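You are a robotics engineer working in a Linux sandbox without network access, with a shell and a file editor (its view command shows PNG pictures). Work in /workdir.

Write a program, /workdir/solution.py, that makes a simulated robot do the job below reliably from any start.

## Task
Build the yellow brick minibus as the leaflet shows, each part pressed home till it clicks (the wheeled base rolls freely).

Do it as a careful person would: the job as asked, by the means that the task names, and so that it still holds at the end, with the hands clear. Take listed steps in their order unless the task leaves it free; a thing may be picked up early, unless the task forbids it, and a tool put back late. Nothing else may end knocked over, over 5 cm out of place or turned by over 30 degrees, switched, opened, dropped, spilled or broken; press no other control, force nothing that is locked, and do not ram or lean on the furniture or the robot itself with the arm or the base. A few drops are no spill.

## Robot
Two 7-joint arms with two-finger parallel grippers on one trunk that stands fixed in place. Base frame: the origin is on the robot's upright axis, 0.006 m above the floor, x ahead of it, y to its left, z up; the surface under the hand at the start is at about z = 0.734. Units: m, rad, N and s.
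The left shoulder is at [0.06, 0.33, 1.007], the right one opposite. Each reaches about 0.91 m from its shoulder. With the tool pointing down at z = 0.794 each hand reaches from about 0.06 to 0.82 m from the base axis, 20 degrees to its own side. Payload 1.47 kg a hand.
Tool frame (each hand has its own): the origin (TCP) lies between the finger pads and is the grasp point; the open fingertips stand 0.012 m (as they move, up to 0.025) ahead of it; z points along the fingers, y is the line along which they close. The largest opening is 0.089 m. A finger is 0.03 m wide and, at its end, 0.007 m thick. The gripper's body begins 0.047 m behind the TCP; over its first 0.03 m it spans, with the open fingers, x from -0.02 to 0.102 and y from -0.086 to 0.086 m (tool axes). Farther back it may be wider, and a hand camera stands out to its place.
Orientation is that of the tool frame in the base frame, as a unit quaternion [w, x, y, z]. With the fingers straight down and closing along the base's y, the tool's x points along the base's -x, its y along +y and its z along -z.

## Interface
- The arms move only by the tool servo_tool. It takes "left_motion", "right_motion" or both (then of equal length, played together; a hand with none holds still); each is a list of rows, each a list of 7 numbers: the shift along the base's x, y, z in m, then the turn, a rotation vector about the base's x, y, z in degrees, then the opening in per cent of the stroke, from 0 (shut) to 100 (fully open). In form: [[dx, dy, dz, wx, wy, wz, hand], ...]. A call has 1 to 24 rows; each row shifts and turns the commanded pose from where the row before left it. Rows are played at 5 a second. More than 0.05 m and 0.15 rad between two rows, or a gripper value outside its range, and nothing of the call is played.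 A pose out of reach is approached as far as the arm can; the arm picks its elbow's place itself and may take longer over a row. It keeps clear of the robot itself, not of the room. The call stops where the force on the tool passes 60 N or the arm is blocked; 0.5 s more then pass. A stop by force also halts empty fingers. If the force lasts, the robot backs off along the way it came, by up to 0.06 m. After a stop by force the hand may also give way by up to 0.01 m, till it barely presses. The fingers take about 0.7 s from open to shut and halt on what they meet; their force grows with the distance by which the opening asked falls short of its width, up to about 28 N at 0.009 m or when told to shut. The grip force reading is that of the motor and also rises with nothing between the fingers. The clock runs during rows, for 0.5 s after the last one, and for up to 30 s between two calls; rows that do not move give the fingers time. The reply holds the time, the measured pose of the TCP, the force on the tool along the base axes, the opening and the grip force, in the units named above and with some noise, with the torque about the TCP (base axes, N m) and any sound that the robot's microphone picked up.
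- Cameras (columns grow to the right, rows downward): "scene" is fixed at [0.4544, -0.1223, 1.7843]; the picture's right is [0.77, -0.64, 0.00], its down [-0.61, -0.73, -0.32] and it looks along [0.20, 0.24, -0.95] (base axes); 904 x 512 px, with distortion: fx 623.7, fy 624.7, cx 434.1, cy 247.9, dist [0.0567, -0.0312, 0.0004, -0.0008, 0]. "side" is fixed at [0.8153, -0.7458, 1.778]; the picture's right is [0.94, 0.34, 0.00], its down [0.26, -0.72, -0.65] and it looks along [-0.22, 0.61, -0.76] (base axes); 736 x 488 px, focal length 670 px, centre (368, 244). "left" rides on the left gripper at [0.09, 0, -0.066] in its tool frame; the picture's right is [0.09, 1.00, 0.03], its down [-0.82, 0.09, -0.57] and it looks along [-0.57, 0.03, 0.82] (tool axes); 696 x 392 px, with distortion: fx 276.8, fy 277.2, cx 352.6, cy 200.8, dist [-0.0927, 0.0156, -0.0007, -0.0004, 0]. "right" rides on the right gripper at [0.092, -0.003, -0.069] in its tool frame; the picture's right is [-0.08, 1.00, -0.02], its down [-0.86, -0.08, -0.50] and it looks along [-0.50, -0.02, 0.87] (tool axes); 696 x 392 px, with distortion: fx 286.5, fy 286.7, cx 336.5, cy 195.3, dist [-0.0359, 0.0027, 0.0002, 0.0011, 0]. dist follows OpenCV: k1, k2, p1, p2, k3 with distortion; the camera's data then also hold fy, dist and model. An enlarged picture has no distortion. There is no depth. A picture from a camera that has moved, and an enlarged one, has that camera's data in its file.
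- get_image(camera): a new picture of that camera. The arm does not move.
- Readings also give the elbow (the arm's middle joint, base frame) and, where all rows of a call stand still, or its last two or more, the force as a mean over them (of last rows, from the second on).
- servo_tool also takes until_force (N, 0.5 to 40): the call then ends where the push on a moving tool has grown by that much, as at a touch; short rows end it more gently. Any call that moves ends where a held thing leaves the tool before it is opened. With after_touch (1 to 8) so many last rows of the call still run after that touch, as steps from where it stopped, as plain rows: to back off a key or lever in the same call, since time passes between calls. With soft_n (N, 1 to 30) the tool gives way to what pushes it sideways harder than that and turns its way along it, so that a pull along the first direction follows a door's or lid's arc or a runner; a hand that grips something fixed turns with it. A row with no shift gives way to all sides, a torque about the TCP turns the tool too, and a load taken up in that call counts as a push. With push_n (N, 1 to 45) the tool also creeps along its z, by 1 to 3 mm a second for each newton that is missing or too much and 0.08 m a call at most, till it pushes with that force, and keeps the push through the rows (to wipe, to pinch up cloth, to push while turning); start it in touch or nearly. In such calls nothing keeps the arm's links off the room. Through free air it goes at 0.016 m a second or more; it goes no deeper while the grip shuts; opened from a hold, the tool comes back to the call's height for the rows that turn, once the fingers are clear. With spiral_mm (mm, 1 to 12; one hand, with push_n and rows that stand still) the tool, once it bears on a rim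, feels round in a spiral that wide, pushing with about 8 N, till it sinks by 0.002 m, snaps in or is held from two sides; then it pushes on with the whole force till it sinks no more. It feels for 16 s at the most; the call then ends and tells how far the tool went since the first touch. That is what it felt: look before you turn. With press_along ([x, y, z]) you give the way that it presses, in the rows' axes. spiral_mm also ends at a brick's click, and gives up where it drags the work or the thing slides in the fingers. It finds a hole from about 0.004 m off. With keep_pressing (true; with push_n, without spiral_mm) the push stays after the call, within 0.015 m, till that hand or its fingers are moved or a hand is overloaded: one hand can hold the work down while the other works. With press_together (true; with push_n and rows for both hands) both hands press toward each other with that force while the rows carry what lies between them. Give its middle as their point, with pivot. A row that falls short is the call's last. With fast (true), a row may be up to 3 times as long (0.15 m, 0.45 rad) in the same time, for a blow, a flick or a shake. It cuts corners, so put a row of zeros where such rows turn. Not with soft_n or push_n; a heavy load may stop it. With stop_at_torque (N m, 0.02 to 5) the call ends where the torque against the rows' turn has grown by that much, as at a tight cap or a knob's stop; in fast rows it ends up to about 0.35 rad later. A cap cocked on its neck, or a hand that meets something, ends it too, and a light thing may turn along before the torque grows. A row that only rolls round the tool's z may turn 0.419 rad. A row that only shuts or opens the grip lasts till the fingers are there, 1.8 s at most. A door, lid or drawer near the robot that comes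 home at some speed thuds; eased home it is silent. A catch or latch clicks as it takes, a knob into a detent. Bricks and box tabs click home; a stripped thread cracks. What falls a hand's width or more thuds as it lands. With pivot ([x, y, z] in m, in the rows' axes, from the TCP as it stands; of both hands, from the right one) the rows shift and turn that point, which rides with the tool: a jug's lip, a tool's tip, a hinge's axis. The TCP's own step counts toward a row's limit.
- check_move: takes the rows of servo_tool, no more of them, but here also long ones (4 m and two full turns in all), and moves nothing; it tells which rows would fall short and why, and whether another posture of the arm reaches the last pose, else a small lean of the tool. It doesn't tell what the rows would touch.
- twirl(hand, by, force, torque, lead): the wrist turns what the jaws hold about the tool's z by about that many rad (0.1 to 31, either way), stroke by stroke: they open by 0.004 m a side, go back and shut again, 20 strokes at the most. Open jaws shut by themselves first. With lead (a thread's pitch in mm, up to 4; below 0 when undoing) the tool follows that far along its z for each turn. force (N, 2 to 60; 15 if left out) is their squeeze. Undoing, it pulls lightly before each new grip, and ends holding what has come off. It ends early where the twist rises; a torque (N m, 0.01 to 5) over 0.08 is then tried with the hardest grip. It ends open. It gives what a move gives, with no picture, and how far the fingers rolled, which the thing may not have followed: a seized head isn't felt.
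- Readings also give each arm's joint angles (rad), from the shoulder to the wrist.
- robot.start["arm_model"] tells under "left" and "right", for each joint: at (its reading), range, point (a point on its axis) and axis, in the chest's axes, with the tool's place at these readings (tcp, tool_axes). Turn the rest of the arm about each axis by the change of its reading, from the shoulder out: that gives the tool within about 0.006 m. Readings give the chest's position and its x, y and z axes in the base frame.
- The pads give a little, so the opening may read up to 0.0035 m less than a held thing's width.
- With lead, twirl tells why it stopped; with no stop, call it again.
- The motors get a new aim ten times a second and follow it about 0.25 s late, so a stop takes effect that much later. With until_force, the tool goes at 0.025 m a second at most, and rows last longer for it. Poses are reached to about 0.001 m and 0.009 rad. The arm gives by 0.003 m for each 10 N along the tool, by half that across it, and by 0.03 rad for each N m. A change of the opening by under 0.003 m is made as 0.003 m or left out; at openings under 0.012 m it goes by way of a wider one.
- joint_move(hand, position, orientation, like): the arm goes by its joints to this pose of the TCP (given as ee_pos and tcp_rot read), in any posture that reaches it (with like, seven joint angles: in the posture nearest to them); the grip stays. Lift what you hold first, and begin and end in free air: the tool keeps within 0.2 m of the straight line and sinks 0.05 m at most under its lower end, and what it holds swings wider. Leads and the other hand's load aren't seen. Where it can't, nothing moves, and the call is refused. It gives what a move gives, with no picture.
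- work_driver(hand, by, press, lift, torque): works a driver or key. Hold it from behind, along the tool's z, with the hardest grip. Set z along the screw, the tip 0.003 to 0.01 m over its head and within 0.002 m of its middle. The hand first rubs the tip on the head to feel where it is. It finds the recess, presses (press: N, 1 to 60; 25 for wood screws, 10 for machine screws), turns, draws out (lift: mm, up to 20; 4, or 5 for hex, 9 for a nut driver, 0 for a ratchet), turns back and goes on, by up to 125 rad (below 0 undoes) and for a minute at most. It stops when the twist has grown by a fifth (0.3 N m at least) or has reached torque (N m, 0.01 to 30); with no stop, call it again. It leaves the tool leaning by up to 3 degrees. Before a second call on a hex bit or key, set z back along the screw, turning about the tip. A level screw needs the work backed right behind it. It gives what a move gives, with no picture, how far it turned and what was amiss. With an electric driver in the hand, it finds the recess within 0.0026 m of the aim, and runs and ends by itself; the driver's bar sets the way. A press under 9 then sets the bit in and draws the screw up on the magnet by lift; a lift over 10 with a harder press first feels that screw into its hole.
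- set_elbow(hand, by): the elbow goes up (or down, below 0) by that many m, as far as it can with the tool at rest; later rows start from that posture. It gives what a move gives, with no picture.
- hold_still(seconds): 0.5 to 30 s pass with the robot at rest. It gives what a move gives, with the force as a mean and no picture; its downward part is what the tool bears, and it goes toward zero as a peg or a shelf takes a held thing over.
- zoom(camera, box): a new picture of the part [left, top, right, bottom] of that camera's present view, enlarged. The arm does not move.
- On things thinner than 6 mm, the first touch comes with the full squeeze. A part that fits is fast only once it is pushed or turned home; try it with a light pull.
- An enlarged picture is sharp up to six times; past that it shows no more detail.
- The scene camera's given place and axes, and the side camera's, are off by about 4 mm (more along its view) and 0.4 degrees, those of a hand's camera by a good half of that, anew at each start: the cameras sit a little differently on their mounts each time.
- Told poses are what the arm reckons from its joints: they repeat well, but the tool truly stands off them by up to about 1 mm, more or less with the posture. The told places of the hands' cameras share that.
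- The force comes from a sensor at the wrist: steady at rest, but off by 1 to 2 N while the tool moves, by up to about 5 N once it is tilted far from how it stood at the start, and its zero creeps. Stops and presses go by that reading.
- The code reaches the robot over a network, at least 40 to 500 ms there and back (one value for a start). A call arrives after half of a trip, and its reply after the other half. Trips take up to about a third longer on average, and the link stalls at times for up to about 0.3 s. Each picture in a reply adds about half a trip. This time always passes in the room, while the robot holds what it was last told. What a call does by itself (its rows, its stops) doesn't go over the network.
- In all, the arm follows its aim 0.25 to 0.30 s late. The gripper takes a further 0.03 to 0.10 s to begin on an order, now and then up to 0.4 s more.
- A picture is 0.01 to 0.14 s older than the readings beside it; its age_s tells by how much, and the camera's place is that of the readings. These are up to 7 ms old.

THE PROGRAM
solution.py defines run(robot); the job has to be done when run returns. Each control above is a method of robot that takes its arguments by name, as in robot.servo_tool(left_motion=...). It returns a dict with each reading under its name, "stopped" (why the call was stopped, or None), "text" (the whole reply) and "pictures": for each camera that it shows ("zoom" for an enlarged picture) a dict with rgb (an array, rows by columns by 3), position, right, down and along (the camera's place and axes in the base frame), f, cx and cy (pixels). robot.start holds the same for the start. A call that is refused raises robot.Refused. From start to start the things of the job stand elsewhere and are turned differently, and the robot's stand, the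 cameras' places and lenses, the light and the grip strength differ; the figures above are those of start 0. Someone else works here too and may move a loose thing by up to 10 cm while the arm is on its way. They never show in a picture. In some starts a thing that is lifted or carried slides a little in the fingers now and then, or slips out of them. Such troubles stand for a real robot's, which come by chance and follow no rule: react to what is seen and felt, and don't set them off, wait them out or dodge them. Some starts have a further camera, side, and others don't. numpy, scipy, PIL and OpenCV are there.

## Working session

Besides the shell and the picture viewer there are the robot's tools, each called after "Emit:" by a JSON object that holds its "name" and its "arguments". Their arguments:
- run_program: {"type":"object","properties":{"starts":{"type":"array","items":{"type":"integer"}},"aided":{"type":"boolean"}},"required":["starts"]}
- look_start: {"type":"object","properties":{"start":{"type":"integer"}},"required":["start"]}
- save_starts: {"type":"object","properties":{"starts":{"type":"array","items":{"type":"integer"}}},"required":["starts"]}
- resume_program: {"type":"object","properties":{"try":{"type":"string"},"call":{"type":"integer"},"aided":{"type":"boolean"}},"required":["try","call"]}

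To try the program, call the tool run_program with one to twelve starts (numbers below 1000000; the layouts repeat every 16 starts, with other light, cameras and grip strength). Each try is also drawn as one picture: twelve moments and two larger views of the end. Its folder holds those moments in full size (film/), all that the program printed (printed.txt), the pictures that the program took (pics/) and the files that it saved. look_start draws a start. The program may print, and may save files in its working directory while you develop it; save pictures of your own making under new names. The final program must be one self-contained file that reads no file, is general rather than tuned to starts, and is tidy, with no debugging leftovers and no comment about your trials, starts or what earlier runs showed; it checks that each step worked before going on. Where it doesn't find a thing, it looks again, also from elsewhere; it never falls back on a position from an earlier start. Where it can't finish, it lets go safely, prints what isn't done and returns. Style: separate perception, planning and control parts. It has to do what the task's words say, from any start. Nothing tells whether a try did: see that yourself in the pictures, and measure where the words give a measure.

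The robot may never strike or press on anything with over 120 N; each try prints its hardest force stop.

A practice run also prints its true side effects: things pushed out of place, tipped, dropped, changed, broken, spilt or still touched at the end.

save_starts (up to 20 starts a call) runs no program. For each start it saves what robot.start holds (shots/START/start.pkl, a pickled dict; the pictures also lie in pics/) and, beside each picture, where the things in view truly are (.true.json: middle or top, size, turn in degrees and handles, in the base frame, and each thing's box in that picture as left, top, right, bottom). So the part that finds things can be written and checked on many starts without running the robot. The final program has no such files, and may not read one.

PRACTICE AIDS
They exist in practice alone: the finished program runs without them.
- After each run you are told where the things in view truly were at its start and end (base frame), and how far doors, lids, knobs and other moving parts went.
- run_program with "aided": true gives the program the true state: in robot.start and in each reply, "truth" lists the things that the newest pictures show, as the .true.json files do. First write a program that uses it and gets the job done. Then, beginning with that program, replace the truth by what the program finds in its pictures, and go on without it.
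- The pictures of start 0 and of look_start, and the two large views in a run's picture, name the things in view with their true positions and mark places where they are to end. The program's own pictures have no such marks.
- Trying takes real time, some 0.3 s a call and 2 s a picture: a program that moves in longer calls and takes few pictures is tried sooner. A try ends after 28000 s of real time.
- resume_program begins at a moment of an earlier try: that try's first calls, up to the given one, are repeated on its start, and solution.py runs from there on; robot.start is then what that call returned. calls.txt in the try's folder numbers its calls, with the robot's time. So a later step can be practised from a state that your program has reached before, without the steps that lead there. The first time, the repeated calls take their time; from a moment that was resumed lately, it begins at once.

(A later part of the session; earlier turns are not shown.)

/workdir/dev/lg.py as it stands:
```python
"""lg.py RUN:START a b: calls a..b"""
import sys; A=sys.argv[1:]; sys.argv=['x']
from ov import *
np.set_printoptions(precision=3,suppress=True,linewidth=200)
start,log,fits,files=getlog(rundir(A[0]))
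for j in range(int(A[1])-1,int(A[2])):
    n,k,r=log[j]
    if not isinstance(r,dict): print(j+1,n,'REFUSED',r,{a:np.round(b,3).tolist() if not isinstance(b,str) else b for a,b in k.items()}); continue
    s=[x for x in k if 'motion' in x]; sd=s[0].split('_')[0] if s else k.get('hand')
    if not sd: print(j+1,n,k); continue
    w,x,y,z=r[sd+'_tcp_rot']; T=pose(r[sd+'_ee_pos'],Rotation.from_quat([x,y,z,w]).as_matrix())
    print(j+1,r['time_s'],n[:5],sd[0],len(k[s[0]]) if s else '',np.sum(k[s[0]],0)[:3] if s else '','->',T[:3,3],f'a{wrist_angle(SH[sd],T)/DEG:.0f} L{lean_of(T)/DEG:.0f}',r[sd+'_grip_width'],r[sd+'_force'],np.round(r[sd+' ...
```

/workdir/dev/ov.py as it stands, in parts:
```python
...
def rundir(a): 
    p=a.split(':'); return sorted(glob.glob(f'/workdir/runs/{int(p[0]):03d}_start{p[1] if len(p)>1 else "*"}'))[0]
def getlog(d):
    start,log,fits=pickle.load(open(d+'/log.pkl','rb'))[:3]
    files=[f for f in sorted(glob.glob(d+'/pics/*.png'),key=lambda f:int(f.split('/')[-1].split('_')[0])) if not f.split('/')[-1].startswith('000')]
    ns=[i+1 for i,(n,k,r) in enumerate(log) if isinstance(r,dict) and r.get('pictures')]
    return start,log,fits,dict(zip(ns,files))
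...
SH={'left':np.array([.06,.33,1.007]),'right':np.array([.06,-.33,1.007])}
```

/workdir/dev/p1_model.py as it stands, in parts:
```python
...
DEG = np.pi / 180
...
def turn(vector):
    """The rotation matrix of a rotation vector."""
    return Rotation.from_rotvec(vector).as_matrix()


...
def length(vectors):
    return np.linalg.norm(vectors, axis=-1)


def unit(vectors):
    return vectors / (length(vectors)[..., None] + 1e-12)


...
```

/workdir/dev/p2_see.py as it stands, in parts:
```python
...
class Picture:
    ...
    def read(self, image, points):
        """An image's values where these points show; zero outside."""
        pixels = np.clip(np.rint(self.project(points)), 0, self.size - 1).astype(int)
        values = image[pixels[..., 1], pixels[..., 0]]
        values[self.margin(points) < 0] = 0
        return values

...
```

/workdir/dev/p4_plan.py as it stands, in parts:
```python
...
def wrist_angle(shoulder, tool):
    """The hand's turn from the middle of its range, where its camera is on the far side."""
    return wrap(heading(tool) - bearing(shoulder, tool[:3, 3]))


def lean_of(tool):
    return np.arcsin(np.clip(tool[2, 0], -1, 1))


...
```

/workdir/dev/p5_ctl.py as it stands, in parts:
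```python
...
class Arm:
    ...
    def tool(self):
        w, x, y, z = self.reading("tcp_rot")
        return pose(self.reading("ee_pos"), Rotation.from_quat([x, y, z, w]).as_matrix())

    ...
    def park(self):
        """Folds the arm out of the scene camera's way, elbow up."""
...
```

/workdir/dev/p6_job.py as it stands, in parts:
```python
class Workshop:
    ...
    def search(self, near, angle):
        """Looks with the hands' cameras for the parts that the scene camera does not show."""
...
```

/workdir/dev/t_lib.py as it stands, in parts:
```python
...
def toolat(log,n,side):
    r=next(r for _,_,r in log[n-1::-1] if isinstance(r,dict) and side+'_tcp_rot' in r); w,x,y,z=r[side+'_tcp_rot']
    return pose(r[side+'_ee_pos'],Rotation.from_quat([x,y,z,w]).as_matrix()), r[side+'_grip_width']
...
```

```bash
cd /workdir/dev; python3 lg.py 27:60 366 376 | cut -c1-220; python3 lg.py 27:60 386 395 | cut -c1-220; python3 lg.py 27:60 420 437 | cut -c1-220; python3 ov.py 27:60 348 363 380 419 435 461
```

```text
366 616.1 servo r 4 [-0.     0.    -0.005] -> [ 0.497 -0.306  0.758] a89 L-28 0.0821 [0.0, -0.1, 0.4]   
367 617.8 servo r 1 [0. 0. 0.] -> [ 0.496 -0.306  0.758] a89 L-28 0.0636 [0.2, -0.2, 0.4]   
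368 620.6 servo r 5 [0.    0.    0.107] -> [ 0.496 -0.306  0.865] a89 L-28 0.0636 [0.0, -0.5, 0.5]   
369 626.2 servo r 24 [-0.018 -0.006 -0.   ] -> [ 0.478 -0.313  0.866] a5 L55 0.0636 [-1.7, 0.2, -0.1]   
370 629.3 servo r 2 [-0.001 -0.    -0.   ] -> [ 0.476 -0.314  0.865] a0 L60 0.0636 [-1.9, -0.1, -0.1]   
371 630.6 servo r 2 [ 0.001  0.002 -0.057] -> [ 0.477 -0.312  0.807] a-0 L60 0.0636 [-1.9, 0.3, -0.2]   
372 632.8 servo r 9 [-0.    -0.001 -0.038] -> [ 0.478 -0.312  0.782] a1 L60 0.0636 [-1.7, 0.1, -0.3]   
373 635.1 servo r 20 [-0.001  0.    -0.037] -> [ 0.479 -0.311  0.773] a0 L59 0.0636 [-1.8, 0.1, -0.3]   
374 636.2 servo r 1 [0. 0. 0.] -> [ 0.479 -0.311  0.773] a0 L59 0.084 [-1.8, 0.3, 0.0]   
375 638.0 servo r 5 [0.    0.    0.055] -> [ 0.479 -0.311  0.829] a0 L59 0.084 [-1.6, 0.1, -0.1]   
376 639.5 servo r 1 [0.    0.    0.035] -> [ 0.479 -0.312  0.863] a0 L59 0.0889 [-1.9, 0.2, 0.0]   
386 655.3 servo r 1 [0. 0. 0.] -> [ 0.501 -0.314  0.775] a0 L-28 0.0636 [0.5, -0.7, 0.6]   
387 659.9 servo r 5 [0.    0.    0.107] -> [ 0.5   -0.313  0.882] a0 L-28 0.0636 [0.5, -0.7, 0.4]   
388 663.8 servo r 14 [-0.025  0.001  0.   ] -> [ 0.476 -0.313  0.882] a-0 L60 0.0636 [-1.5, 0.4, -0.3]   
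389 665.3 servo r 4 [ 0.     0.    -0.085] -> [ 0.476 -0.312  0.796] a-0 L60 0.0636 [-1.6, 0.1, 0.2]   
390 666.9 servo r 9 [-0.001 -0.    -0.038] -> [ 0.477 -0.312  0.783] a-0 L60 0.0636 [-1.7, 0.0, -0.4]   
391 668.6 servo r 24 [-0.001 -0.    -0.046] -> [ 0.477 -0.312  0.778] a-0 L59 0.0636 [-1.9, 0.5, -0.3]   
392 670.6 servo r 2 [-0.    -0.    -0.003] -> [ 0.477 -0.312  0.775] a0 L59 0.0636 [-1.7, 0.3, -0.1]   
393 671.7 servo r 1 [0. 0. 0.] -> [ 0.477 -0.312  0.775] a-1 L59 0.084 [-1.8, 0.0, -0.1]   
394 674.3 servo r 5 [0.    0.    0.055] -> [ 0.478 -0.312  0.831] a-0 L59 0.084 [-1.7, -0.1, -0.2]   
395 675.9 servo r 1 [0.    0.    0.032] -> [ 0.477 -0.313  0.863] a-0 L59 0.0889 [-1.8, 0.3, 0.0]   
420 717.4 servo r 4 [ 0.001 -0.    -0.02 ] -> [ 0.474 -0.299  0.803] a-3 L0 0.0821 [-0.5, -0.1, 0.6]   
421 720.2 servo r 10 [ 0.    -0.001 -0.044] -> [ 0.475 -0.3    0.759] a-3 L-0 0.0821 [-0.2, -0.3, 0.2]   
422 721.7 servo r 4 [-0.001  0.    -0.006] -> [ 0.474 -0.3    0.754] a-3 L0 0.0821 [-0.2, -0.4, 0.5]   
423 723.6 servo r 1 [0. 0. 0.] -> [ 0.474 -0.3    0.753] a-3 L0 0.0636 [-0.1, -0.2, 0.4]   
424 729.1 servo r 4 [0.    0.    0.062] -> [ 0.474 -0.3    0.816] a-3 L0 0.0636 [-0.2, -0.4, 0.3]   
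425 732.7 servo r 14 [-0.002 -0.012 -0.001] -> [ 0.473 -0.312  0.815] a90 L-0 0.0636 [-0.2, 0.0, 0.5]   
426 733.6 servo r 1 [-0.001 -0.    -0.012] -> [ 0.472 -0.312  0.803] a90 L-0 0.0636 [-0.3, -0.1, 0.4]   
427 736.1 servo r 9 [ 0.    -0.    -0.038] -> [ 0.472 -0.312  0.765] a90 L0 0.0636 [-0.2, 0.0, 0.6]   
428 738.6 servo r 13 [ 0.    -0.    -0.024] -> [ 0.472 -0.312  0.753] a90 L0 0.0636 [-0.4, -0.2, 1.2]   stopped in row 9 (right hand): the force on the tool changed by as much as was asked; the commanded pose now lies on
429 739.9 servo r 1 [0. 0. 0.] -> [ 0.472 -0.312  0.753] a90 L0 0.084 [-0.6, -0.3, 0.4]   
430 741.7 servo r 5 [0.    0.    0.055] -> [ 0.473 -0.312  0.808] a90 L0 0.084 [-0.2, 0.1, 0.3]   
431 743.3 servo r 1 [0.    0.    0.007] -> [ 0.473 -0.312  0.815] a90 L0 0.0889 [-0.4, -0.3, 0.4]   
432 748.9 servo r 24 [-0.    -0.005  0.01 ] -> [ 0.472 -0.317  0.824] a-51 L-22 0.0889 [-0.5, -0.4, 0.2]   
433 751.1 servo r 7 [-0.    -0.001  0.003] -> [ 0.472 -0.319  0.827] a-89 L-28 0.0889 [-0.8, 0.0, 0.4]   
434 zoom {'camera': 'right', 'box': [9, 0, 651, 238]}
435 zoom {'camera': 'right', 'box': [0, 0, 696, 264]}
436 754.5 servo r 5 [0.    0.    0.124] -> [ 0.472 -0.318  0.952] a-89 L-28 0.0889 [-0.8, 0.0, 0.4]   
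437 757.1 joint r   -> [ 0.322 -0.456  1.02 ] a-0 L0 0.0889 [-0.3, 0.2, 0.5]   
```

View /workdir/pics/m.png

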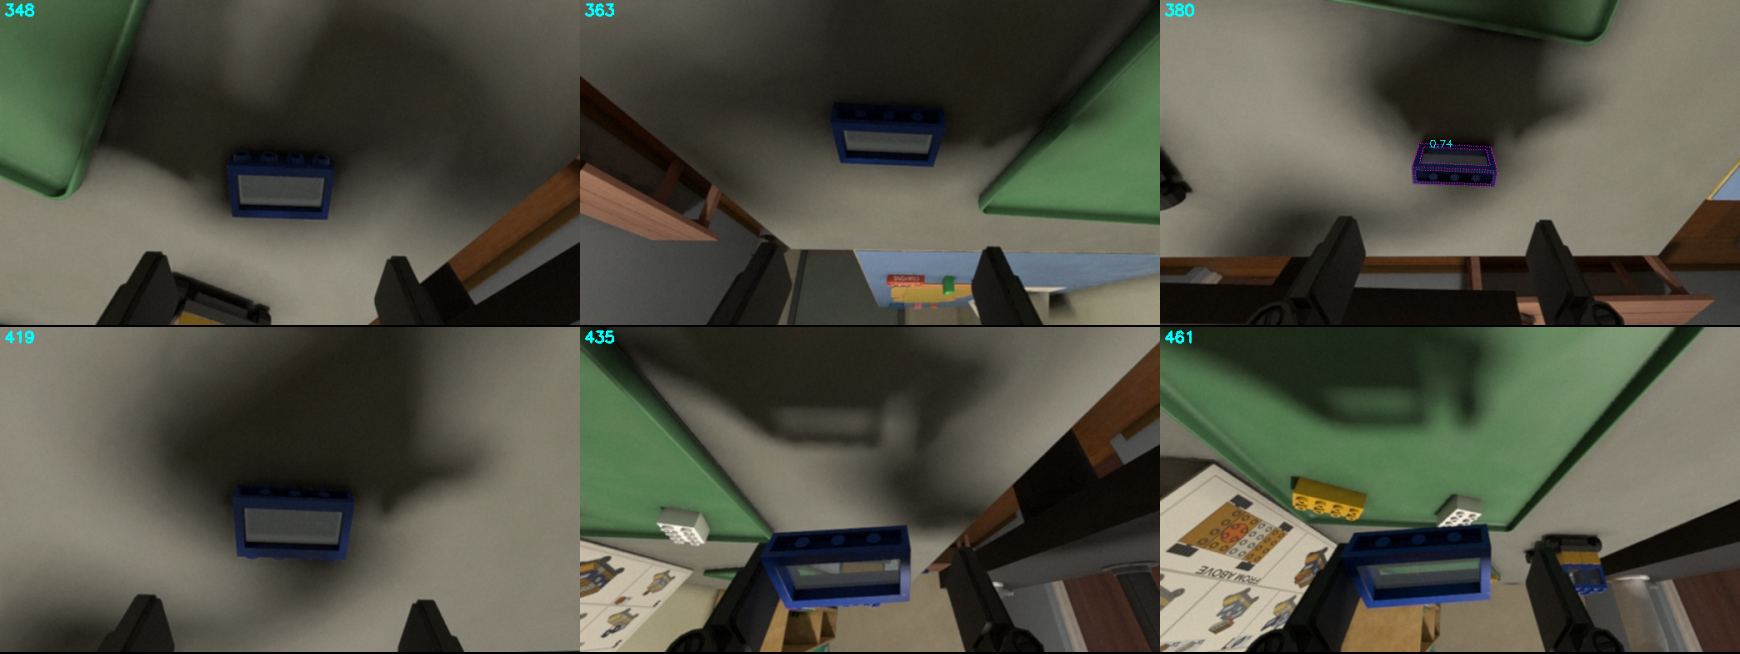

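```bash
cd /workdir/dev
cat > s1.py <<'E'
"""alight statistics"""
from ov import *
import re
rows=[]
for d in sorted(glob.glob('/workdir/runs/%03d_start*'%int(sys.argv[1]))):
    start,log,fits,files=getlog(d); L=open(d+'/printed.txt').read().split('\n'); step=None; S={}
    for l in L:
        w=l.split()
        if 'STEP' in l: step=int(w[3])
        if ' sight ' in l:
            br=[np.array(b.split(),float) for b in re.findall(r'\[(.*?)\]',l)]; h=float(re.search(r' h(-?[\d.]+)',l)[1]); S[int(w[0])]=(step,br,h)
    for n in S:
        if n-2 in S and log[n-2][1].get('until_force')==8:
            k=log[n-2][1]; key=[x for x in k if 'motion' in x][0]; side=key.split('_')[0]
            st,b,h=S[n]; a=S[n-2][1]; R=turn(Z*h*DEG)
            t0=toolat(log,n-2,side)[0]; t1=toolat(log,n,side)[0]
            nxt=[m for m in range(n+1,n+14) if m<=len(log)]; clicked=False; zs=[]
            for m in nxt:
                if log[m-1][0]!='servo_tool': break
                clicked|='click' in str(log[m-1][2].get('heard')); zs.append(toolat(log,m,side)[0][2,3])
            dt=(t1[:3,3]-t0[:3,3])@R*1000; out=(t0[:3,3]-SH[side])*[1,1,0]; out=unit(out)@R
            rows.append((st,d[-2:],n,side[0],a[0],b[0],dt,(b[4]-a[4])@R,b[5][2],clicked,(min(zs)-t1[2,3])*1000,out,t0[:3,0]@R))
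np.set_printoptions(formatter={'float':lambda v:f'{v:5.2f}'})
for r in sorted(rows,key=lambda r:r[0]):
    if len(sys.argv)<3 or str(r[0]) in sys.argv[2:]: print(*r[:4],'pre',r[4][:2],'post',r[5],'dtool+pre',(r[6]+r[4]),'dbus',r[7][:2],'F',r[8],'C' if r[9] else '-',f'{r[10]:.1f}','out',r[11][:2].round(1),'cam',r[12][:2].round())
E
python3 s1.py 27 5 6 7
```

```text
5 53 223 l pre [-0.14  0.71] post [ 0.02 -0.56  2.41] dtool+pre [ 0.36  0.90  2.31] dbus [ 0.70  0.09] F 1.8 C -3.2 out [ 0.60  0.80] cam [ 0.00  1.00]
5 54 278 r pre [ 0.05  0.07] post [-0.01  0.09  2.92] dtool+pre [ 0.55 -0.13  2.89] dbus [ 0.30  0.00] F 1.9 C -3.2 out [ 0.60 -0.80] cam [ 0.00 -1.00]
5 55 275 l pre [-0.11  0.19] post [ 0.12 -0.40  2.68] dtool+pre [-0.50 -0.31  2.51] dbus [ 0.10  0.00] F 3.8 C -3.4 out [ 0.60  0.80] cam [-0.00  1.00]
5 56 201 l pre [ 1.43  1.10] post [-0.01 -0.27  2.92] dtool+pre [-0.26 -0.11  3.00] dbus [-0.40  0.10] F 3.0 C -3.3 out [ 0.60  0.80] cam [-0.00  1.00]
5 57 220 r pre [-0.20 -0.31] post [ 0.69  0.18  3.90] dtool+pre [-0.30 -0.41  3.97] dbus [-1.10  0.11] F 3.3 - -0.1 out [ 0.60 -0.80] cam [-0.00 -1.00]
5 57 228 r pre [ 0.80  0.11] post [-0.08  0.07  2.69] dtool+pre [ 0.19 -0.38  2.92] dbus [ 0.40 -0.20] F 2.8 C -2.9 out [ 0.60 -0.80] cam [-0.00 -1.00]
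5 58 214 l pre [-0.69  0.40] post [ 0.08 -0.42  2.62] dtool+pre [ 0.62 -0.38  3.20] dbus [ 0.50  0.01] F 3.8 C -3.2 out [ 0.60  0.80] cam [ 0.00  1.00]
5 59 232 l pre [-0.08  0.19] post [ 0.08  0.09  2.71] dtool+pre [ 0.02 -0.01  2.75] dbus [ 0.60  0.29] F 2.5 C -2.8 out [-0.60 -0.80] cam [-0.00 -1.00]
5 60 297 l pre [-1.49 -0.57] post [ 0.87 -0.66  3.91] dtool+pre [ 0.71 -0.78  3.73] dbus [-0.60 -0.20] F 5.8 - -0.2 out [-0.60 -0.80] cam [ 0.00 -1.00]
5 60 305 l pre [ 0.53 -0.78] post [-0.88  0.61  3.82] dtool+pre [-0.37 -0.18  4.22] dbus [ 0.50 -0.00] F 3.2 - -0.1 out [-0.60 -0.80] cam [ 0.00 -1.00]
5 60 314 l pre [ 0.32  0.02] post [-0.01  0.06  2.94] dtool+pre [-0.78  0.22  2.77] dbus [-0.70 -0.00] F 2.9 C -3.2 out [-0.60 -0.80] cam [-0.00 -1.00]
6 53 246 r pre [-0.94 -0.34] post [ 0.72  0.66  3.81] dtool+pre [-0.03  0.55  3.86] dbus [-1.00  0.01] F 4.1 - 0.0 out [-0.70  0.70] cam [-0.00  1.00]
6 53 254 r pre [-0.12  0.36] post [-0.11 -0.27  2.85] dtool+pre [ 0.88  0.54  2.98] dbus [ 0.70  0.29] F 2.7 C -3.5 out [-0.70  0.70] cam [ 0.00  1.00]
6 54 301 l pre [ 0.09  0.86] post [-0.61 -0.46  3.25] dtool+pre [-0.10  0.06  3.03] dbus [ 0.40 -0.20] F 3.2 - -0.1 out [-0.70 -0.70] cam [-0.00 -1.00]
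6 55 298 r pre [ 0.03 -0.57] post [ 0.31  1.00  3.89] dtool+pre [-0.38  0.93  3.86] dbus [-0.80 -0.11] F 4.8 - -0.2 out [-0.70  0.70] cam [-0.00  1.00]
6 55 307 r pre [-0.24  0.02] post [-0.10  0.00  2.80] dtool+pre [ 0.16  0.32  2.72] dbus [ 0.20  0.20] F 3.1 C -3.0 out [-0.70  0.70] cam [-0.00  1.00]
6 56 223 r pre [-0.38  0.08] post [-0.15 -0.11  2.74] dtool+pre [ 0.82 -0.32  3.13] dbus [ 0.90  0.40] F 2.3 C -3.2 out [-0.60  0.80] cam [-0.00  1.00]
6 57 251 l pre [ 0.80  0.20] post [-0.55 -0.44  4.01] dtool+pre [-0.61 -0.39  4.18] dbus [-0.30  0.10] F 4.5 - -0.1 out [-0.70 -0.70] cam [ 0.00 -1.00]
6 57 259 l pre [ 0.32  0.05] post [-0.02  0.48  2.88] dtool+pre [-0.18  0.26  2.78] dbus [ 0.30 -0.10] F 2.5 C -2.9 out [-0.70 -0.70] cam [ 0.00 -1.00]
6 58 237 r pre [-0.50  0.73] post [ 0.01 -0.20  2.47] dtool+pre [ 0.71 -0.05  2.49] dbus [ 0.20 -0.10] F 2.9 C -2.8 out [-0.60  0.80] cam [-0.00  1.00]
6 59 254 r pre [-0.66 -0.54] post [ 0.11  0.56  2.78] dtool+pre [-0.54  0.26  2.72] dbus [-0.80  0.02] F 2.7 C -3.2 out [ 0.70 -0.70] cam [ 0.00 -1.00]
6 60 338 r pre [-0.39  1.07] post [ 0.01  0.25  2.15] dtool+pre [-0.28 -0.03  2.00] dbus [-0.50 -0.00] F 2.3 C -3.2 out [ 0.60 -0.80] cam [ 0.00 -1.00]
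7 53 277 l pre [ 0.47 -0.73] post [-0.32  0.00  3.19] dtool+pre [-0.71  0.49  3.33] dbus [ 0.00  0.20] F 2.7 C -3.6 out [ 0.60  0.80] cam [ 1.00 -0.00]
7 55 330 l pre [ 0.07 -0.36] post [-0.49  0.08  2.98] dtool+pre [-0.73 -0.47  2.87] dbus [ 0.30 -0.20] F 2.7 C -3.5 out [ 0.60  0.80] cam [ 1.00  0.00]
7 56 245 l pre [ 0.49  0.47] post [ 0.31 -0.43  3.88] dtool+pre [ 0.10 -0.83  3.49] dbus [ 0.00 -0.20] F 5.3 C -8.9 out [ 0.60  0.80] cam [ 1.00 -0.00]
7 57 281 r pre [ 0.76 -0.25] post [-0.34 -0.14  2.94] dtool+pre [-1.03  0.19  3.10] dbus [-0.49  0.41] F 2.7 C -3.4 out [ 0.70 -0.80] cam [ 1.00 -0.00]
7 58 259 l pre [-0.15 -0.31] post [ 0.53  0.34  3.98] dtool+pre [ 0.84  0.21  3.97] dbus [ 0.91 -0.38] F 5.4 - -0.3 out [ 0.70  0.70] cam [ 1.00  0.00]
7 58 269 l pre [-0.07 -0.03] post [ 0.58  0.54  4.13] dtool+pre [ 0.33 -0.12  4.00] dbus [-0.30 -0.21] F 3.2 - -1.3 out [ 0.70  0.70] cam [ 1.00 -0.00]
7 58 280 l pre [-0.13  0.15] post [ 0.49 -0.29  3.94] dtool+pre [ 1.08 -0.22  3.80] dbus [ 0.60 -0.19] F 5.3 C -4.2 out [ 0.70  0.70] cam [ 1.00 -0.00]
7 59 276 l pre [ 0.19  0.24] post [ 0.20  0.04  3.00] dtool+pre [ 0.49  0.04  3.03] dbus [ 0.10  0.10] F 2.4 C -3.2 out [-0.50 -0.80] cam [-1.00 -0.00]
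```

```bash
cd /workdir; f(){ awk -v a=$2 -v b=$3 '$1>=a && $1<=b' runs/027_start$1/printed.txt | cut -c1-190; echo; }; f 53 70 93; f 57 178 205; f 57 350 370; f 59 358 370; cd dev; python3 lg.py 27:53 73 78 | cut -c1-150;  python3 lg.py 27:57 181 192 | cut -c1-150
```

```text
 71   168   sight q 0.59 0.63 off [-0.23 -0.09  3.75][0.1 0.1 0.2] dheld [-0.08  0.12 -0.01][0.  0.1 0. ] bus [424.9  81.3 775.7] h-89.8 t0.3 F [ 0.  -0.2  4.5]
 71   168   PRESS 30.945791560214282
 72   170      press [-1.  -1.4 -4.  -0.2  0.1 -0. ] [ 0.1  0.  -0.2 -0.1  0.1 -0. ] [ 0.   -0.1  10.4   0.02  0.   -0.04]
 73   171      press [-1.1 -1.4 -4.  -0.1  0.1 -0. ] [ 0.  -0.1 -0.3  0.1 -0.1  0. ] [-0.3  -0.2  14.3  -0.04 -0.02 -0.04]
 74   172      press [-1.2 -1.3 -4.  -0.3  0.2 -0. ] [ 0.  -0.9 -2.9 -0.1  0.1 -0.2] [ 1.3  -0.2  16.    0.06 -0.02  0.  ]
 75   173      press [-0.5 -0.8 -4.  -0.1  0.1  0.1] [-0.1  0.2 -3.3  0.1 -0.1 -0.2] [ 0.8  -0.4  21.7   0.01  0.   -0.03]
 76   174    ! ['heard: click'] None
 76   174      press [-0.6 -1.6 -4.  -0.2  0.2  0.1] [-0.3 -1.6 -6.   0.1 -0.6 -0.2] [ 1.4  -0.2  22.    0.05 -0.46 -0.04]
 77   176    ! ['heard: pop'] None
 77   176      press [ 4.5  6.2 16.2  1.  -1.6  0. ] [-0.4 -1.1 -6.3  0.  -0.6 -0. ] [ 0.4  -0.1   3.3  -0.19  0.09  0.05]
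 78   176   sight q 0.60 0.62 off [-0.19 -0.04  0.35][ 1. -0. -0.] dheld [-1.54 -0.21  3.27][-0.8 -0.   0.1] bus [424.8  79.9 775.7] h-89.7 t0.4 F [ 0.4 -0.1  3.3]
 82   182   SEATED q 0.71 0.63 [-0.13 -0.03  0.47][ 0.9 -0.  -0. ] bus [424.5  80.3 775.6] h-89.8 t0.3 right floor brick
 85   190   PRESS 54
 86   191      press [-1.  -1.3 -4.  -0.2  0.2  0. ] [ 0.1 -0.5  0.   0.2 -0.2  0.2] [-0.3   0.    5.7  -0.03 -0.03  0.01]
 87   192      press [-1.2 -1.  -4.  -0.3  0.2 -0.1] [ 0.2  0.1 -0.3  0.  -0.3 -0. ] [ 1.    0.1  10.9  -0.03 -0.04 -0.01]
 88   193      press [-0.8 -1.3 -4.  -0.2  0.4 -0. ] [ 0.2 -0.1 -0.3  0.2 -0.3 -0. ] [ 0.9   0.   16.4  -0.04 -0.07  0.02]
 89   194    ! ['heard: click'] None
 89   194      press [-0.8 -1.2 -4.  -0.3  0.3  0. ] [ 0.8 -0.1 -0.5 -0.1  0.1  0. ] [ 2.   -0.4  21.4   0.07 -0.02  0.02]
 90   196      press [ 4.6  4.7 15.5  1.  -1.   0.1] [ 0.7 -0.6 -0.4 -0.1  0.2  0.5] [ 0.2  -0.2   0.7   0.03  0.02  0.  ]
 93   200   SEATED q 0.70 0.63 [-0.1  -0.06  0.26][-0. -0.  0.] bus [424.6  80.4 775.6] h-89.8 t0.3 right floor brick
 93   200 STEP 1 left floor brick
 93   200   pick left cost 4.1 direct True w 64 open 82 at [533.8 334.5 762.3] h111.4 t0.0 grasp [-0.  -2.5 16.9] h-90.0 t0.0

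179   285   sight q 0.71 0.68 off [0.13 0.04 7.51][-0.1 -0.1  0.1] dheld [-0.16  0.31 -0.25][-0.1 -0.1 -0.1] bus [462.7   9.5 761.9] h90.6 t0.1 F [-0.1  0.   0. ]
181   286   sight q 0.72 0.70 off [ 0.15 -0.04  2.92][ 0.2 -0.   0.1] dheld [-0.03  0.2   0.11][-0.   0.1 -0.1] bus [462.8   9.5 762.2] h90.6 t0.1 F [1.5 0.4 2.9]
181   286   PRESS 28
182   287      press [-0.7 -0.8 -4.  -0.1  0.2 -0. ] [-0.1 -0.2 -0.6 -0.   0.2  0. ] [ 0.4   0.5   8.2   0.04 -0.02 -0.05]
183   288    ! ['heard: click'] None
183   288      press [-1.1 -0.6 -4.  -0.1  0.1 -0. ] [-0.4 -0.4 -3.4  0.   0.   0. ] [-0.6   0.3  11.8  -0.03 -0.08  0.03]
184   289      press [ 2.6  1.5  6.6  0.4 -0.2 -0. ] [-0.3 -0.3 -3.3 -0.   0.2  0. ] [ 0.9   0.6   0.9  -0.02 -0.23 -0.04]
185   291    ! ['heard: pop'] None
188   294   SEATED q 0.75 0.72 [ 0.16  0.   -0.33][ 0.3 -0.4  0.1] bus [462.7   9.4 762.2] h90.6 t0.2 rear window
191   298    ! ['heard: click'] stopped in row 8 (right hand): the force on the tool changed by as much as was asked; the commanded pose now lies on the row's line, as far along as the tool 
191   298   PRESS 34
192   299      press [-1.5 -1.1 -4.  -0.1  0.2  0. ] [-0.2 -0.2 -0.2  0.2 -0.2 -0. ] [0.   0.2  5.8  0.01 0.   0.  ]
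193   300      press [-1.2 -0.7 -4.  -0.2  0.3  0. ] [-0.1  0.4 -0.3 -0.2 -0.   0.5] [-1.    0.2  12.1  -0.01  0.03 -0.01]
194   301      press [-1.7 -1.2 -4.  -0.   0.2 -0.3] [-0.1  0.8 -0.1  0.2 -0.3 -0. ] [-0.3  -0.2  17.6  -0.01  0.02  0.02]
195   302      press [-1.4 -1.6 -4.  -0.3  0.4  0. ] [-0.1  0.5 -0.2 -0.1 -0.1 -0. ] [-0.4   0.4  23.    0.    0.01  0.  ]
196   303      press [-1.5 -1.2 -4.  -0.1  0.3  0. ] [-0.1 -0.4 -0.4  0.3  0.   0.2] [-0.5   0.8  28.8   0.02  0.02  0.  ]
197   304      press [-1.2 -0.1 -3.1 -0.3  0.2 -0.1] [ 0.   0.5 -0.5  0.3  0.  -0.3] [-0.6   0.5  33.3  -0.02  0.01  0.03]
198   305      press [ 8.5  6.4 22.6  1.4 -1.5  0.1] [-0.1  0.6 -0.2  0.2  0.  -0.3] [-0.8   0.    2.3  -0.02  0.01  0.  ]
201   308   SEATED q 0.73 0.73 [ 0.11 -0.01 -0.41][0.1 0.1 0. ] bus [462.8   9.3 762.2] h90.6 t0.1 rear window
205   315 STEP 5 right side window
205   315   pick right cost 1.3 direct True w 32 open 50 at [ 703.9 -324.7  757.5] h115.1 t0.0 grasp [ 0.   0.  12.4] h-90.0 t0.0

351   561   sight q 0.61 0.65 off [-0.19  0.99  6.42][-0.1  0.1 -0.5] dheld [ 0.01 -0.6   0.7 ][0.  0.1 0.2] bus [462.6   6.3 762.7] h91.1 t0.4 F [ 0.9 -0.3  0.3]
353   563   sight q 0.62 0.65 off [ 0.08 -1.07  3.69][-0.3 -0.2  0.1] dheld [ 0.43  0.37 -0.73][-0.  -0.  -0.1] bus [462.4   5.9 762.7] h91.1 t0.5 F [-0.2  0.6  1.9]
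353   563   PRESS 28
354   564      press [-1.4 -0.8 -4.  -0.2  0.1 -0. ] [-0.4 -0.2 -0.3  0.1  0.4  0.4] [ 0.4   0.7   7.   -0.02  0.03 -0.11]
355   565    ! ['heard: pop, click'] None
355   565      press [-0.9 -0.6 -4.  -0.2 -0.  -0.4] [-0.5  0.1 -1.3  0.   0.  -0.2] [ 0.2   0.4  11.1  -0.02  0.08 -0.06]
356   566    ! ['heard: pop, click'] None
356   566      press [-0.9 -0.9 -4.  -0.2  0.2  0.1] [-0.7 -1.7 -8.  -0.2  0.2 -0.2] [ 0.4   0.5   8.8   0.02 -0.28 -0.01]
357   567      press [ 3.5  0.7  5.6  0.6 -0.4 -0. ] [-0.6 -1.8 -8.  -0.2  0.2 -0.2] [-1.7   0.5   0.6  -0.04 -0.13 -0.08]
358   567   sight q 0.58 0.67 off [-0.42  0.02 -0.15][ 0.8 -0.4 -0. ] dheld [-2.96 -0.61  3.45][1.  0.3 0.3] bus [462.7   4.4 762.5] h91.1 t0.5 F [-1.7  0.5  0.6]
362   571   SEATED q 0.69 0.70 [-0.32 -0.09 -0.3 ][ 0.5 -0.4  0. ] bus [462.5   4.1 762.6] h91.2 t0.2 white roof brick
365   580   PRESS 34
366   580    ! ['heard: click'] None
366   580      press [-1.3 -1.  -4.  -0.2  0.2  0. ] [-0.4 -0.1 -0.4  0.2 -0.5 -0. ] [0.5 0.  5.  0.  0.  0. ]
367   582      press [ 0.9  0.9  3.6  0.4 -0.7 -0. ] [-0.8 -0.8 -0.7  0.1 -0.3  0.1] [0.1  0.   0.1  0.01 0.01 0.  ]
370   584   SEATED q 0.68 0.72 [-0.01  0.01 -0.33][-0.1 -0.1 -0.1] bus [462.8   3.7 762.4] h91.2 t0.1 white roof brick
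370   584 STEP 10 front roof brick
370   584   pick right cost 4.6 direct True w 64 open 82 at [ 787.3 -278.   747. ] h108.9 t0.0 grasp [-0.  -8.2 18.5] h-90.0 t26.0

358   747   sight q 0.59 0.70 off [ 3.16  0.34 38.08][0.1 0.4 0. ] dheld [-0.77 -0.34 -0.1 ][-0.   0.3  0.1] bus [434.6  69.5 759.4] h91.1 t0.2 F [ 0.2 -0.1 -0.2]
361   751   sight q 0.61 0.70 off [0.64 0.17 7.19][ 0.5 -0.1 -0.1] dheld [ 0.65 -0.26  0.15][ 0.1 -0.2  0. ] bus [434.5  69.4 759.1] h91.1 t0.2 F [-0.2  0.1  0.1]
362   753    ! ['heard: pop'] None
363   753   sight q 0.62 0.71 off [0.   0.38 3.57][-0.3  0.1 -0. ] dheld [ 0.12  0.14 -0.04][-0.1  0.1 -0.2] bus [434.4  68.9 759. ] h91.1 t0.2 F [ 0.2 -0.2  3. ]
363   753   PRESS 28
364   755    ! ['heard: click'] None
364   755      press [-1.1 -1.3 -4.  -0.2  0.2 -0. ] [ 0.1 -0.2 -0.7  0.2 -0.2  0. ] [ 1.2  -0.1   7.3   0.   -0.02  0.01]
365   756    ! ['heard: click'] None
365   756      press [-0.7 -1.1 -4.  -0.3  0.4  0. ] [ 0.6 -0.6 -3.4 -0.1  0.1  0.4] [ 1.2   0.2   9.2  -0.06  0.15 -0.04]
366   758      press [ 2.3  1.8  6.7  0.4 -0.6  0.2] [ 0.1 -1.1 -3.3 -0.2 -0.1  0.4] [ 1.5  -0.2   0.4   0.03 -0.1  -0.02]
370   762   SEATED q 0.68 0.79 [0.07 0.02 0.19][-0.   0.3  0.2] bus [434.7  67.4 759. ] h91.2 t0.3 white roof brick
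370   762 STEP 10 front roof brick
370   762   pick left cost 5.5 direct True w 64 open 82 at [604.9 421.1 746. ] h42.3 t0.0 grasp [ -0.  -10.3  26.9] h90.0 t14.0

73 170.8 servo r 1 [-0.001 -0.001 -0.004] -> [0.409 0.113 0.816] a39 L0 0.0316 [-0.6, -0.3, 14.4]   
74 172.0 servo r 1 [-0.001 -0.001 -0.004] -> [0.409 0.113 0.813] a38 L-0 0.0316 [1.0, -0.3, 16.1]   
75 173.2 servo r 1 [-0.    -0.001 -0.004] -> [0.409 0.114 0.813] a38 L0 0.0316 [0.5, -0.5, 21.8]   
76 174.4 servo r 1 [-0.001 -0.002 -0.004] -> [0.408 0.112 0.81 ] a38 L0 0.0316 [1.1, -0.3, 22.1]  click 
77 176.0 servo r 3 [0.005 0.006 0.016] -> [0.408 0.112 0.81 ] a39 L0 0.0316 [0.1, -0.2, 3.4]  pop 
78 zoom {'camera': 'right', 'box': [240, 183, 430, 373]}
181 zoom {'camera': 'right', 'box': [276, 152, 505, 333]}
182 287.4 servo r 1 [-0.001 -0.001 -0.004] -> [ 0.464 -0.047  0.816] a-125 L-1 0.0636 [0.5, 0.8, 8.4]   
183 288.2 servo r 1 [-0.001 -0.001 -0.004] -> [ 0.464 -0.047  0.813] a-125 L-1 0.0636 [-0.5, 0.6, 12.0]  click 
184 289.4 servo r 3 [0.003 0.002 0.007] -> [ 0.464 -0.047  0.814] a-125 L-1 0.0636 [1.0, 0.9, 1.1]   
185 291.0 servo r 1 [0. 0. 0.] -> [ 0.464 -0.047  0.814] a-125 L-1 0.0675 [0.3, 0.2, 0.2]  pop 
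186 292.6 servo r 5 [0.    0.    0.055] -> [ 0.464 -0.047  0.869] a-124 L-1 0.0675 [0.1, 0.1, 0.2]   
187 293.7 servo r 1 [0. 0. 0.] -> [ 0.464 -0.047  0.869] a-125 L-1 0.0888 [0.2, 0.1, 0.2]   
188 zoom {'camera': 'right', 'box': [315, 138, 448, 277]}
189 295.4 servo r 1 [0. 0. 0.] -> [ 0.463 -0.047  0.869] a-125 L-1 0.0 [0.1, 0.1, 0.2]   
190 296.2 servo r 1 [-0.     0.001 -0.003] -> [ 0.463 -0.046  0.865] a-125 L0 0.0 [0.1, 0.1, 0.4]   
191 298.5 servo r 9 [-0.    -0.    -0.016] -> [ 0.463 -0.046  0.853] a-125 L0 0.0 [-0.1, -0.2, 0.7]  click stopped in row 8 (right hand): the force on
192 299.4 servo r 1 [-0.001 -0.001 -0.004] -> [ 0.463 -0.046  0.853] a-125 L-0 0.0 [0.1, 0.3, 6.2]   
```

```bash
cd /workdir/dev; python3 - <<'E'
from ov import *
start,log,fits,files=getlog(rundir('27:60'))
m=start['arm_model']['right']
for k in m: print(k,np.array(m[k]).round(3).tolist())
for n in (369,370,371,372,373,390,391,392):
    r=log[n-1][2]; print(n,r['right_joint angles'],r['right_elbow'],r['right_ee_pos'])
print(log[372][2]['text'][:700])
E
```

```text
at [-0.655, -0.254, -0.092, 2.199, -0.025, 1.196, 2.406]
range [[-3.054, 3.054], [-2.025, 2.059], [-3.054, 3.054], [-0.052, 3.159], [-3.054, 3.054], [-1.658, 3.107], [-3.054, 3.054]]
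point [[0.06, -0.33, 0.0], [0.06, -0.33, 0.0], [0.002, -0.285, 0.284], [0.039, -0.32, 0.297], [0.295, -0.554, 0.243], [0.295, -0.554, 0.243], [0.351, -0.605, 0.146]]
axis [[0.0, 0.0, 1.0], [0.609, 0.793, 0.0], [-0.2, 0.153, 0.968], [0.677, 0.736, 0.023], [0.69, -0.624, -0.366], [0.67, 0.742, -0.0], [-0.0, -0.0, -1.0]]Traceback (most recent call last):
  File "<stdin>", line 4, in <module>
numpy._core._exceptions._UFuncOutputCastingError: Cannot cast ufunc 'multiply' output from dtype('float64') to dtype('bool') with casting rule 'same_kind'
```

```bash
cd /workdir/dev; python3 - <<'E'
from ov import *
start,log,fits,files=getlog(rundir('27:60'))
m=start['arm_model']['right']
for k in m: 
    if k not in ('at','range','point','axis'): print(k,m[k])
for n in (369,370,371,372,373,390,391,392):
    r=log[n-1][2]; print(n,r['right_joint angles'],r['right_elbow'],r['right_ee_pos'])
print(log[372][2]['text'][:300], '...', log[372][2]['text'][-500:]); print(log[372][2].keys())
# all lean-60 put-downs so far
for d in sorted(glob.glob('/workdir/runs/02[3-7]_start*')):
    try: start,log,fits,files=getlog(d)
    except Exception: continue
    for n,(name,k,r) in enumerate(log,1):
        if name=='servo_tool' and k.get('until_force')==3.0 and isinstance(r,dict):
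            side=[x for x in k if 'motion' in x][0].split('_')[0]; T,w=toolat(log,n,side)
            if lean_of(T)>50*DEG: print(d[-11:],n,T[:3,3],'r',round(length((T[:3,3]-SH[side])[:2]),3),'a',round(wrist_angle(SH[side],T)/DEG),r[side+'_joint angles'],r[side+'_elbow'],str(r['stopped'])[:60])
E
```

```text
slides [False, False, False, False, False, False, False]
tcp [0.3513, -0.6048, -0.0034]
tool_axes [[-1.0, -0.0012, 0.0002], [-0.0012, 1.0, -0.0003], [-0.0002, -0.0003, -1.0]]
369 [0.278, -0.187, -0.264, 2.709, 2.955, 0.344, -3.072] [0.0589, -0.3441, 1.304] [0.4776, -0.3132, 0.8657]
370 [-1.134, -0.955, 1.531, 2.852, 2.754, 0.702, -1.871] [0.0072, -0.0919, 1.1779] [0.4756, -0.3141, 0.8646]
371 [-1.321, -1.0, 1.819, 2.817, 2.998, 0.813, -1.957] [0.0469, -0.0721, 1.1552] [0.4773, -0.3116, 0.8073]
372 [-1.229, -1.424, 2.018, 2.798, 3.061, 0.899, -1.524] [0.006, -0.0379, 1.027] [0.4784, -0.3122, 0.7819]
373 [-1.196, -1.511, 2.065, 2.782, 3.07, 0.895, -1.424] [-0.005, -0.04, 0.9998] [0.4787, -0.3111, 0.7728]
390 [-1.236, -1.384, 2.005, 2.805, 3.065, 0.89, -1.559] [0.0091, -0.0389, 1.0398] [0.4767, -0.3124, 0.7835]
391 [-1.246, -1.388, 2.018, 2.794, 3.068, 0.888, -1.56] [0.0121, -0.0381, 1.0379] [0.4771, -0.3123, 0.7783]
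392 [-1.253, -1.388, 2.023, 2.789, 3.065, 0.887, -1.56] [0.0129, -0.0379, 1.038] [0.4771, -0.3123, 0.7755]
time_s: 635.1
left_ee_pos: [0.3217, 0.4562, 1.0204]
left_tcp_rot: [0.0, 0.975, 0.223, 0.001]
left_force: [0.1, -0.2, 0.0]
left_wrist_torque: [0.02, 0.01, 0.0]
left_grip_width: 0.0889
left_gripper_force: 0.0
left_joint angles: [-0.442, -0.656, -0.007, 2.461, -0.003, 1.335, 0.003]
left_elbow: [-0.0639 ... ue: [-0.03, -0.18, -0.03]
right_grip_width: 0.0636
right_gripper_force: 27.6
right_joint angles: [-1.196, -1.511, 2.065, 2.782, 3.07, 0.895, -1.424]
right_elbow: [-0.005, -0.04, 0.9998]
right hand out of reach, approached as far as the arm can: row 8 (row 8: joint 5 at its end (1 is at the shoulder); short by 0.003 m and 0.017 rad)
right joints allow a turn about the tool's z of: [4.712, -2.269]
chest position: [0.0, -0.0001, 1.007]
chest axes: [[1.0, 0.0, 0.0], [0.0, 1.0, 0.0], [0.0, 0.0, 1.0]]
dict_keys(['stopped', 'text', 'time_s', 'left_ee_pos', 'left_tcp_rot', 'left_force', 'left_wrist_torque', 'left_grip_width', 'left_gripper_force', 'left_joint angles', 'left_elbow', 'right_ee_pos', 'right_tcp_rot', 'right_force', 'right_wrist_torque', 'right_grip_width', 'right_gripper_force', 'right_joint angles', 'right_elbow', 'right hand out of reach, approached as far as the arm can', "right joints allow a turn about the tool's z of", 'chest position', 'chest axes', 'pictures'])
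024_start34 439 [ 0.367 -0.112  0.772] r 0.538 a 32 [1.1, 0.867, 0.262, 2.215, 0.934, -1.161, -0.199] [0.1641, 0.0961, 1.1579] stopped in row 9 (left hand): the force on the tool changed 
024_start34 561 [ 0.368 -0.113  0.787] r 0.54 a 32 [0.641, 0.473, 0.511, 2.33, -2.217, 0.934, 2.628] [0.184, 0.2051, 1.2472] stopped in row 9 (left hand): the force on the tool changed 
024_start34 607 [ 0.458 -0.306  0.77 ] r 0.399 a 61 [0.517, 0.595, -0.929, 2.484, 1.653, 1.482, -2.813] [0.246, -0.2729, 1.232] stopped in row 9 (right hand): the force on the tool changed
024_start34 622 [ 0.454 -0.282  0.77 ] r 0.397 a -62 [0.255, 0.391, 0.332, 2.48, -1.489, 1.178, 2.82] [0.2079, -0.274, 1.259] stopped in row 6 (right hand): the force on the tool changed
024_start49 280 [ 0.438 -0.14   0.766] r 0.603 a 61 [0.929, 0.785, 0.307, 1.798, -1.576, 1.189, 2.47] [0.1928, 0.126, 1.179] stopped in row 10 (left hand): the force on the tool changed
024_start52 233 [0.359 0.104 0.768] r 0.375 a 62 [0.358, 0.478, 0.784, 2.534, -1.557, 1.375, 2.861] [0.2041, 0.236, 1.2503] stopped in row 9 (left hand): the force on the tool changed 
024_start52 434 [0.398 0.171 0.775] r 0.373 a 63 [-0.902, -0.922, 1.953, 2.648, -0.515, 0.386, 2.286] [-0.0541, 0.1071, 1.168] stopped in row 7 (left hand): the force on the tool changed 
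024_start52 454 [0.389 0.169 0.768] r 0.366 a 64 [-0.841, -0.995, 1.977, 2.67, -0.316, 0.354, 2.169] [-0.0748, 0.106, 1.149] stopped in row 5 (left hand): the force on the tool changed 
024_start52 469 [0.399 0.17  0.77 ] r 0.375 a 63 [-0.906, -0.956, 1.967, 2.648, -0.457, 0.36, 2.255] [-0.057, 0.1028, 1.1599] stopped in row 10 (left hand): the force on the tool changed
027_start60 373 [ 0.479 -0.311  0.773] r 0.419 a 0 [-1.196, -1.511, 2.065, 2.782, 3.07, 0.895, -1.424] [-0.005, -0.04, 0.9998] None
027_start60 391 [ 0.477 -0.312  0.778] r 0.417 a 0 [-1.246, -1.388, 2.018, 2.794, 3.068, 0.888, -1.56] [0.0121, -0.0381, 1.0379] None
027_start60 392 [ 0.477 -0.312  0.775] r 0.417 a 0 [-1.253, -1.388, 2.023, 2.789, 3.065, 0.887, -1.56] [0.0129, -0.0379, 1.038] None
027_start60 410 [ 0.478 -0.312  0.783] r 0.418 a 0 [-1.248, -1.372, 2.0, 2.801, 3.065, 0.894, -1.578] [0.013, -0.0379, 1.0429] None
```

```bash
cd /workdir/dev; cat > s2.py <<'E'
from ov import *
def posture(shoulder, tool):
    axis = tool[:3, 2]; flange = tool[:3, 3] - 0.247 * axis; fore = unit(shoulder - flange)
    for k in range(3):
        back = shoulder - flange - (0.076 * unit(fore - axis * (fore @ axis)) if k else 0)
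        d = length(back); u = back / d
        beta = np.arccos(np.clip((d * d + 0.351 ** 2 - 0.298 ** 2) / (2 * d * 0.351), -1, 1)) + 12.7 * DEG
        fore = u * np.cos(beta) + unit(Z - u * u[2]) * np.sin(beta)
    f = -fore @ tool[:3, :3]
    return d, np.arccos(f[2]), np.arctan2(f[1], f[0])
if __name__=='__main__':
  R=[]
  for d in sorted(glob.glob('/workdir/runs/02[2-7]_start*')):
    try: start,log,fits,files=getlog(d)
    except Exception: continue
    for n,(name,k,r) in enumerate(log,1):
        if name=='servo_tool' and isinstance(r,dict):
            side=[x for x in k if 'motion' in x][0].split('_')[0]; T,w=toolat(log,n,side)
            p=posture(SH[side],T); j=r[side+'_joint angles']
            oor=[v for a,v in r.items() if 'out of reach' in a]
            R.append([*p,j[4],j[5],j[6],lean_of(T),wrist_angle(SH[side],T)])
            if oor or lean_of(T)>50*DEG and k.get('until_force')==3.0: print(d[-11:],n,np.array(R[-1]).round(2),str(oor)[:110])
  R=np.array(R); np.save('/tmp/R.npy',R)
  print(np.percentile(np.abs(R[:,1]-np.abs(R[:,4])),[50,90,99]),np.percentile(np.abs(np.abs(R[:,2])-np.abs(R[:,5])),[50,90,99]))
E
python3 s2.py | awk '{k=$1; if (c[k]++<7) print}' | cut -c1-200
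```

```text
022_start33 30 [ 0.41  0.24 -0.06  0.35 -0.11 -0.27  0.56  0.02] ["row 2 (row 2: the arm can't take that pose from this posture; short by 0.003 m and 0.07 rad)"]
024_start34 411 [ 0.65  1.45  1.54 -0.88  1.54  1.56  0.52  1.32] ['row 17 (row 17: the arm is stretched; short by 0.005 m and 0.0 rad)']
024_start34 439 [ 0.38  0.8   2.8   0.93 -1.16 -0.2   1.05  0.56] []
024_start34 561 [ 0.38  0.77  2.76 -2.22  0.93  2.63  1.05  0.56] []
024_start34 607 [ 0.33  1.06  2.81  1.65  1.48 -2.81  1.04  1.07] []
024_start34 622 [ 0.33  1.06 -2.81 -1.49  1.18  2.82  1.05 -1.09] []
024_start46 529 [ 0.65  1.42  1.49 -0.85  1.5   1.52  0.5   1.27] ['row 17 (row 17: the arm is stretched; short by 0.003 m and 0.0 rad)']
024_start46 530 [ 0.65  1.43  1.48 -0.82  1.5   1.52  0.51  1.27] ['row 1 (row 1: the arm is stretched; short by 0.019 m and 0.0 rad)']
024_start46 532 [ 0.65  1.46  1.47 -0.76  1.5   1.51  0.52  1.27] ['row 1 (row 1: the arm is stretched; short by 0.008 m and 0.0 rad)']
024_start46 545 [ 0.65  1.4  -1.45 -0.05  1.42 -1.33  0.5  -1.23] ['row 21 (row 21: the arm is stretched; short by 0.007 m and 0.035 rad)']
024_start46 546 [ 0.65  1.43 -1.43 -0.04  1.41 -1.32  0.5  -1.23] ['row 1 (row 1: the arm is stretched; short by 0.019 m and 0.0 rad)']
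024_start46 548 [ 0.65  1.41 -1.44 -0.04  1.47 -1.32  0.5  -1.23] ['row 1 (row 1: the arm is stretched; short by 0.01 m and 0.0 rad)']
024_start46 652 [ 0.65  1.41  1.52 -0.75  1.52  1.52  0.48  1.31] ['row 8 (row 8: the arm is stretched; short by 0.008 m and 0.017 rad)']
024_start49 280 [ 0.5   1.03  2.46 -1.58  1.19  2.47  1.05  1.07] []
024_start49 364 [ 0.65  1.43  1.51  0.1   1.38 -1.42  0.51  1.29] ['row 1 (row 1: the arm is stretched; short by 0.014 m and 0.035 rad)']
024_start49 365 [ 0.65  1.47  1.48  0.1   1.42 -1.41  0.51  1.29] ['row 1 (row 1: the arm is stretched; short by 0.017 m and 0.0 rad)']
024_start49 367 [ 0.65  1.49  1.48  0.05  1.44 -1.39  0.51  1.29] ['row 1 (row 1: the arm is stretched; short by 0.013 m and 0.0 rad)']
024_start49 381 [ 0.65  1.42 -1.47 -0.61  1.47  1.47  0.51 -1.26] ['row 2 (row 2: the arm is stretched; short by 0.004 m and 0.017 rad)']
024_start49 554 [ 0.65  1.47  1.51  0.1   1.44 -1.43  0.49  1.31] ['row 8 (row 8: the arm is stretched; short by 0.016 m and 0.035 rad)']
024_start49 555 [ 0.65  1.48  1.5   0.1   1.45 -1.42  0.49  1.31] ['row 1 (row 1: the arm is stretched; short by 0.021 m and 0.0 rad)']
024_start50 520 [ 0.65  1.48 -1.53  0.12  1.44 -1.45  0.52 -1.33] ['row 1 (row 1: the arm is stretched; short by 0.033 m and 0.0 rad)']
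024_start50 744 [ 0.65  1.48 -1.52  0.27  1.46 -1.47  0.53 -1.32] ['row 1 (row 1: the arm is stretched; short by 0.028 m and 0.0 rad)']
024_start52 233 [ 0.31  1.07  2.84 -1.56  1.38  2.86  1.05  1.08] []
024_start52 386 [ 0.49  1.07 -2.18 -1.34  1.17  2.21  1.01 -1.1 ] ['row 23 (row 23: the arm would meet the other arm; short by 0.008 m and 0.035 rad)']
024_start52 389 [ 0.49  1.13 -2.12 -1.32  1.22  2.14  1.05 -1.09] ['row 1 (row 1: the arm would meet the other arm; short by 0.019 m and 0.0 rad)']
024_start52 434 [ 0.31  1.08  2.84 -0.52  0.39  2.29  1.05  1.1 ] []
024_start52 454 [ 0.31  1.08  2.86 -0.32  0.35  2.17  1.05  1.11] []
024_start52 469 [ 0.31  1.07  2.85 -0.46  0.36  2.26  1.05  1.1 ] []
027_start60 372 [ 0.25  0.82 -3.14  3.06  0.9  -1.52  1.04  0.01] ['row 7 (row 7: joint 5 at its end (1 is at the shoulder); short by 0.004 m and 0.0 rad)']
027_start60 373 [ 0.25  0.83 -3.14  3.07  0.9  -1.42  1.03  0.01] ['row 8 (row 8: joint 5 at its end (1 is at the shoulder); short by 0.003 m and 0.017 rad)']
027_start60 390 [ 0.24  0.82  3.14  3.06  0.89 -1.56  1.04 -0.01] ['row 4 (row 4: joint 5 at its end (1 is at the shoulder); short by 0.004 m and 0.0 rad)']
027_start60 391 [ 0.25  0.83 -3.14  3.07  0.89 -1.56  1.04 -0.  ] ['row 5 (row 5: joint 5 at its end (1 is at the shoulder); short by 0.004 m and 0.017 rad)']
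027_start60 392 [ 0.25  0.82 -3.14  3.06  0.89 -1.56  1.03  0.  ] []
027_start60 410 [ 0.25  0.82  3.14  3.06  0.89 -1.58  1.04 -0.  ] ['row 2 (row 2: joint 5 at its end (1 is at the shoulder); short by 0.003 m and 0.0 rad)']
[0.01  0.062 0.263] [0.098 0.271 0.656]
```

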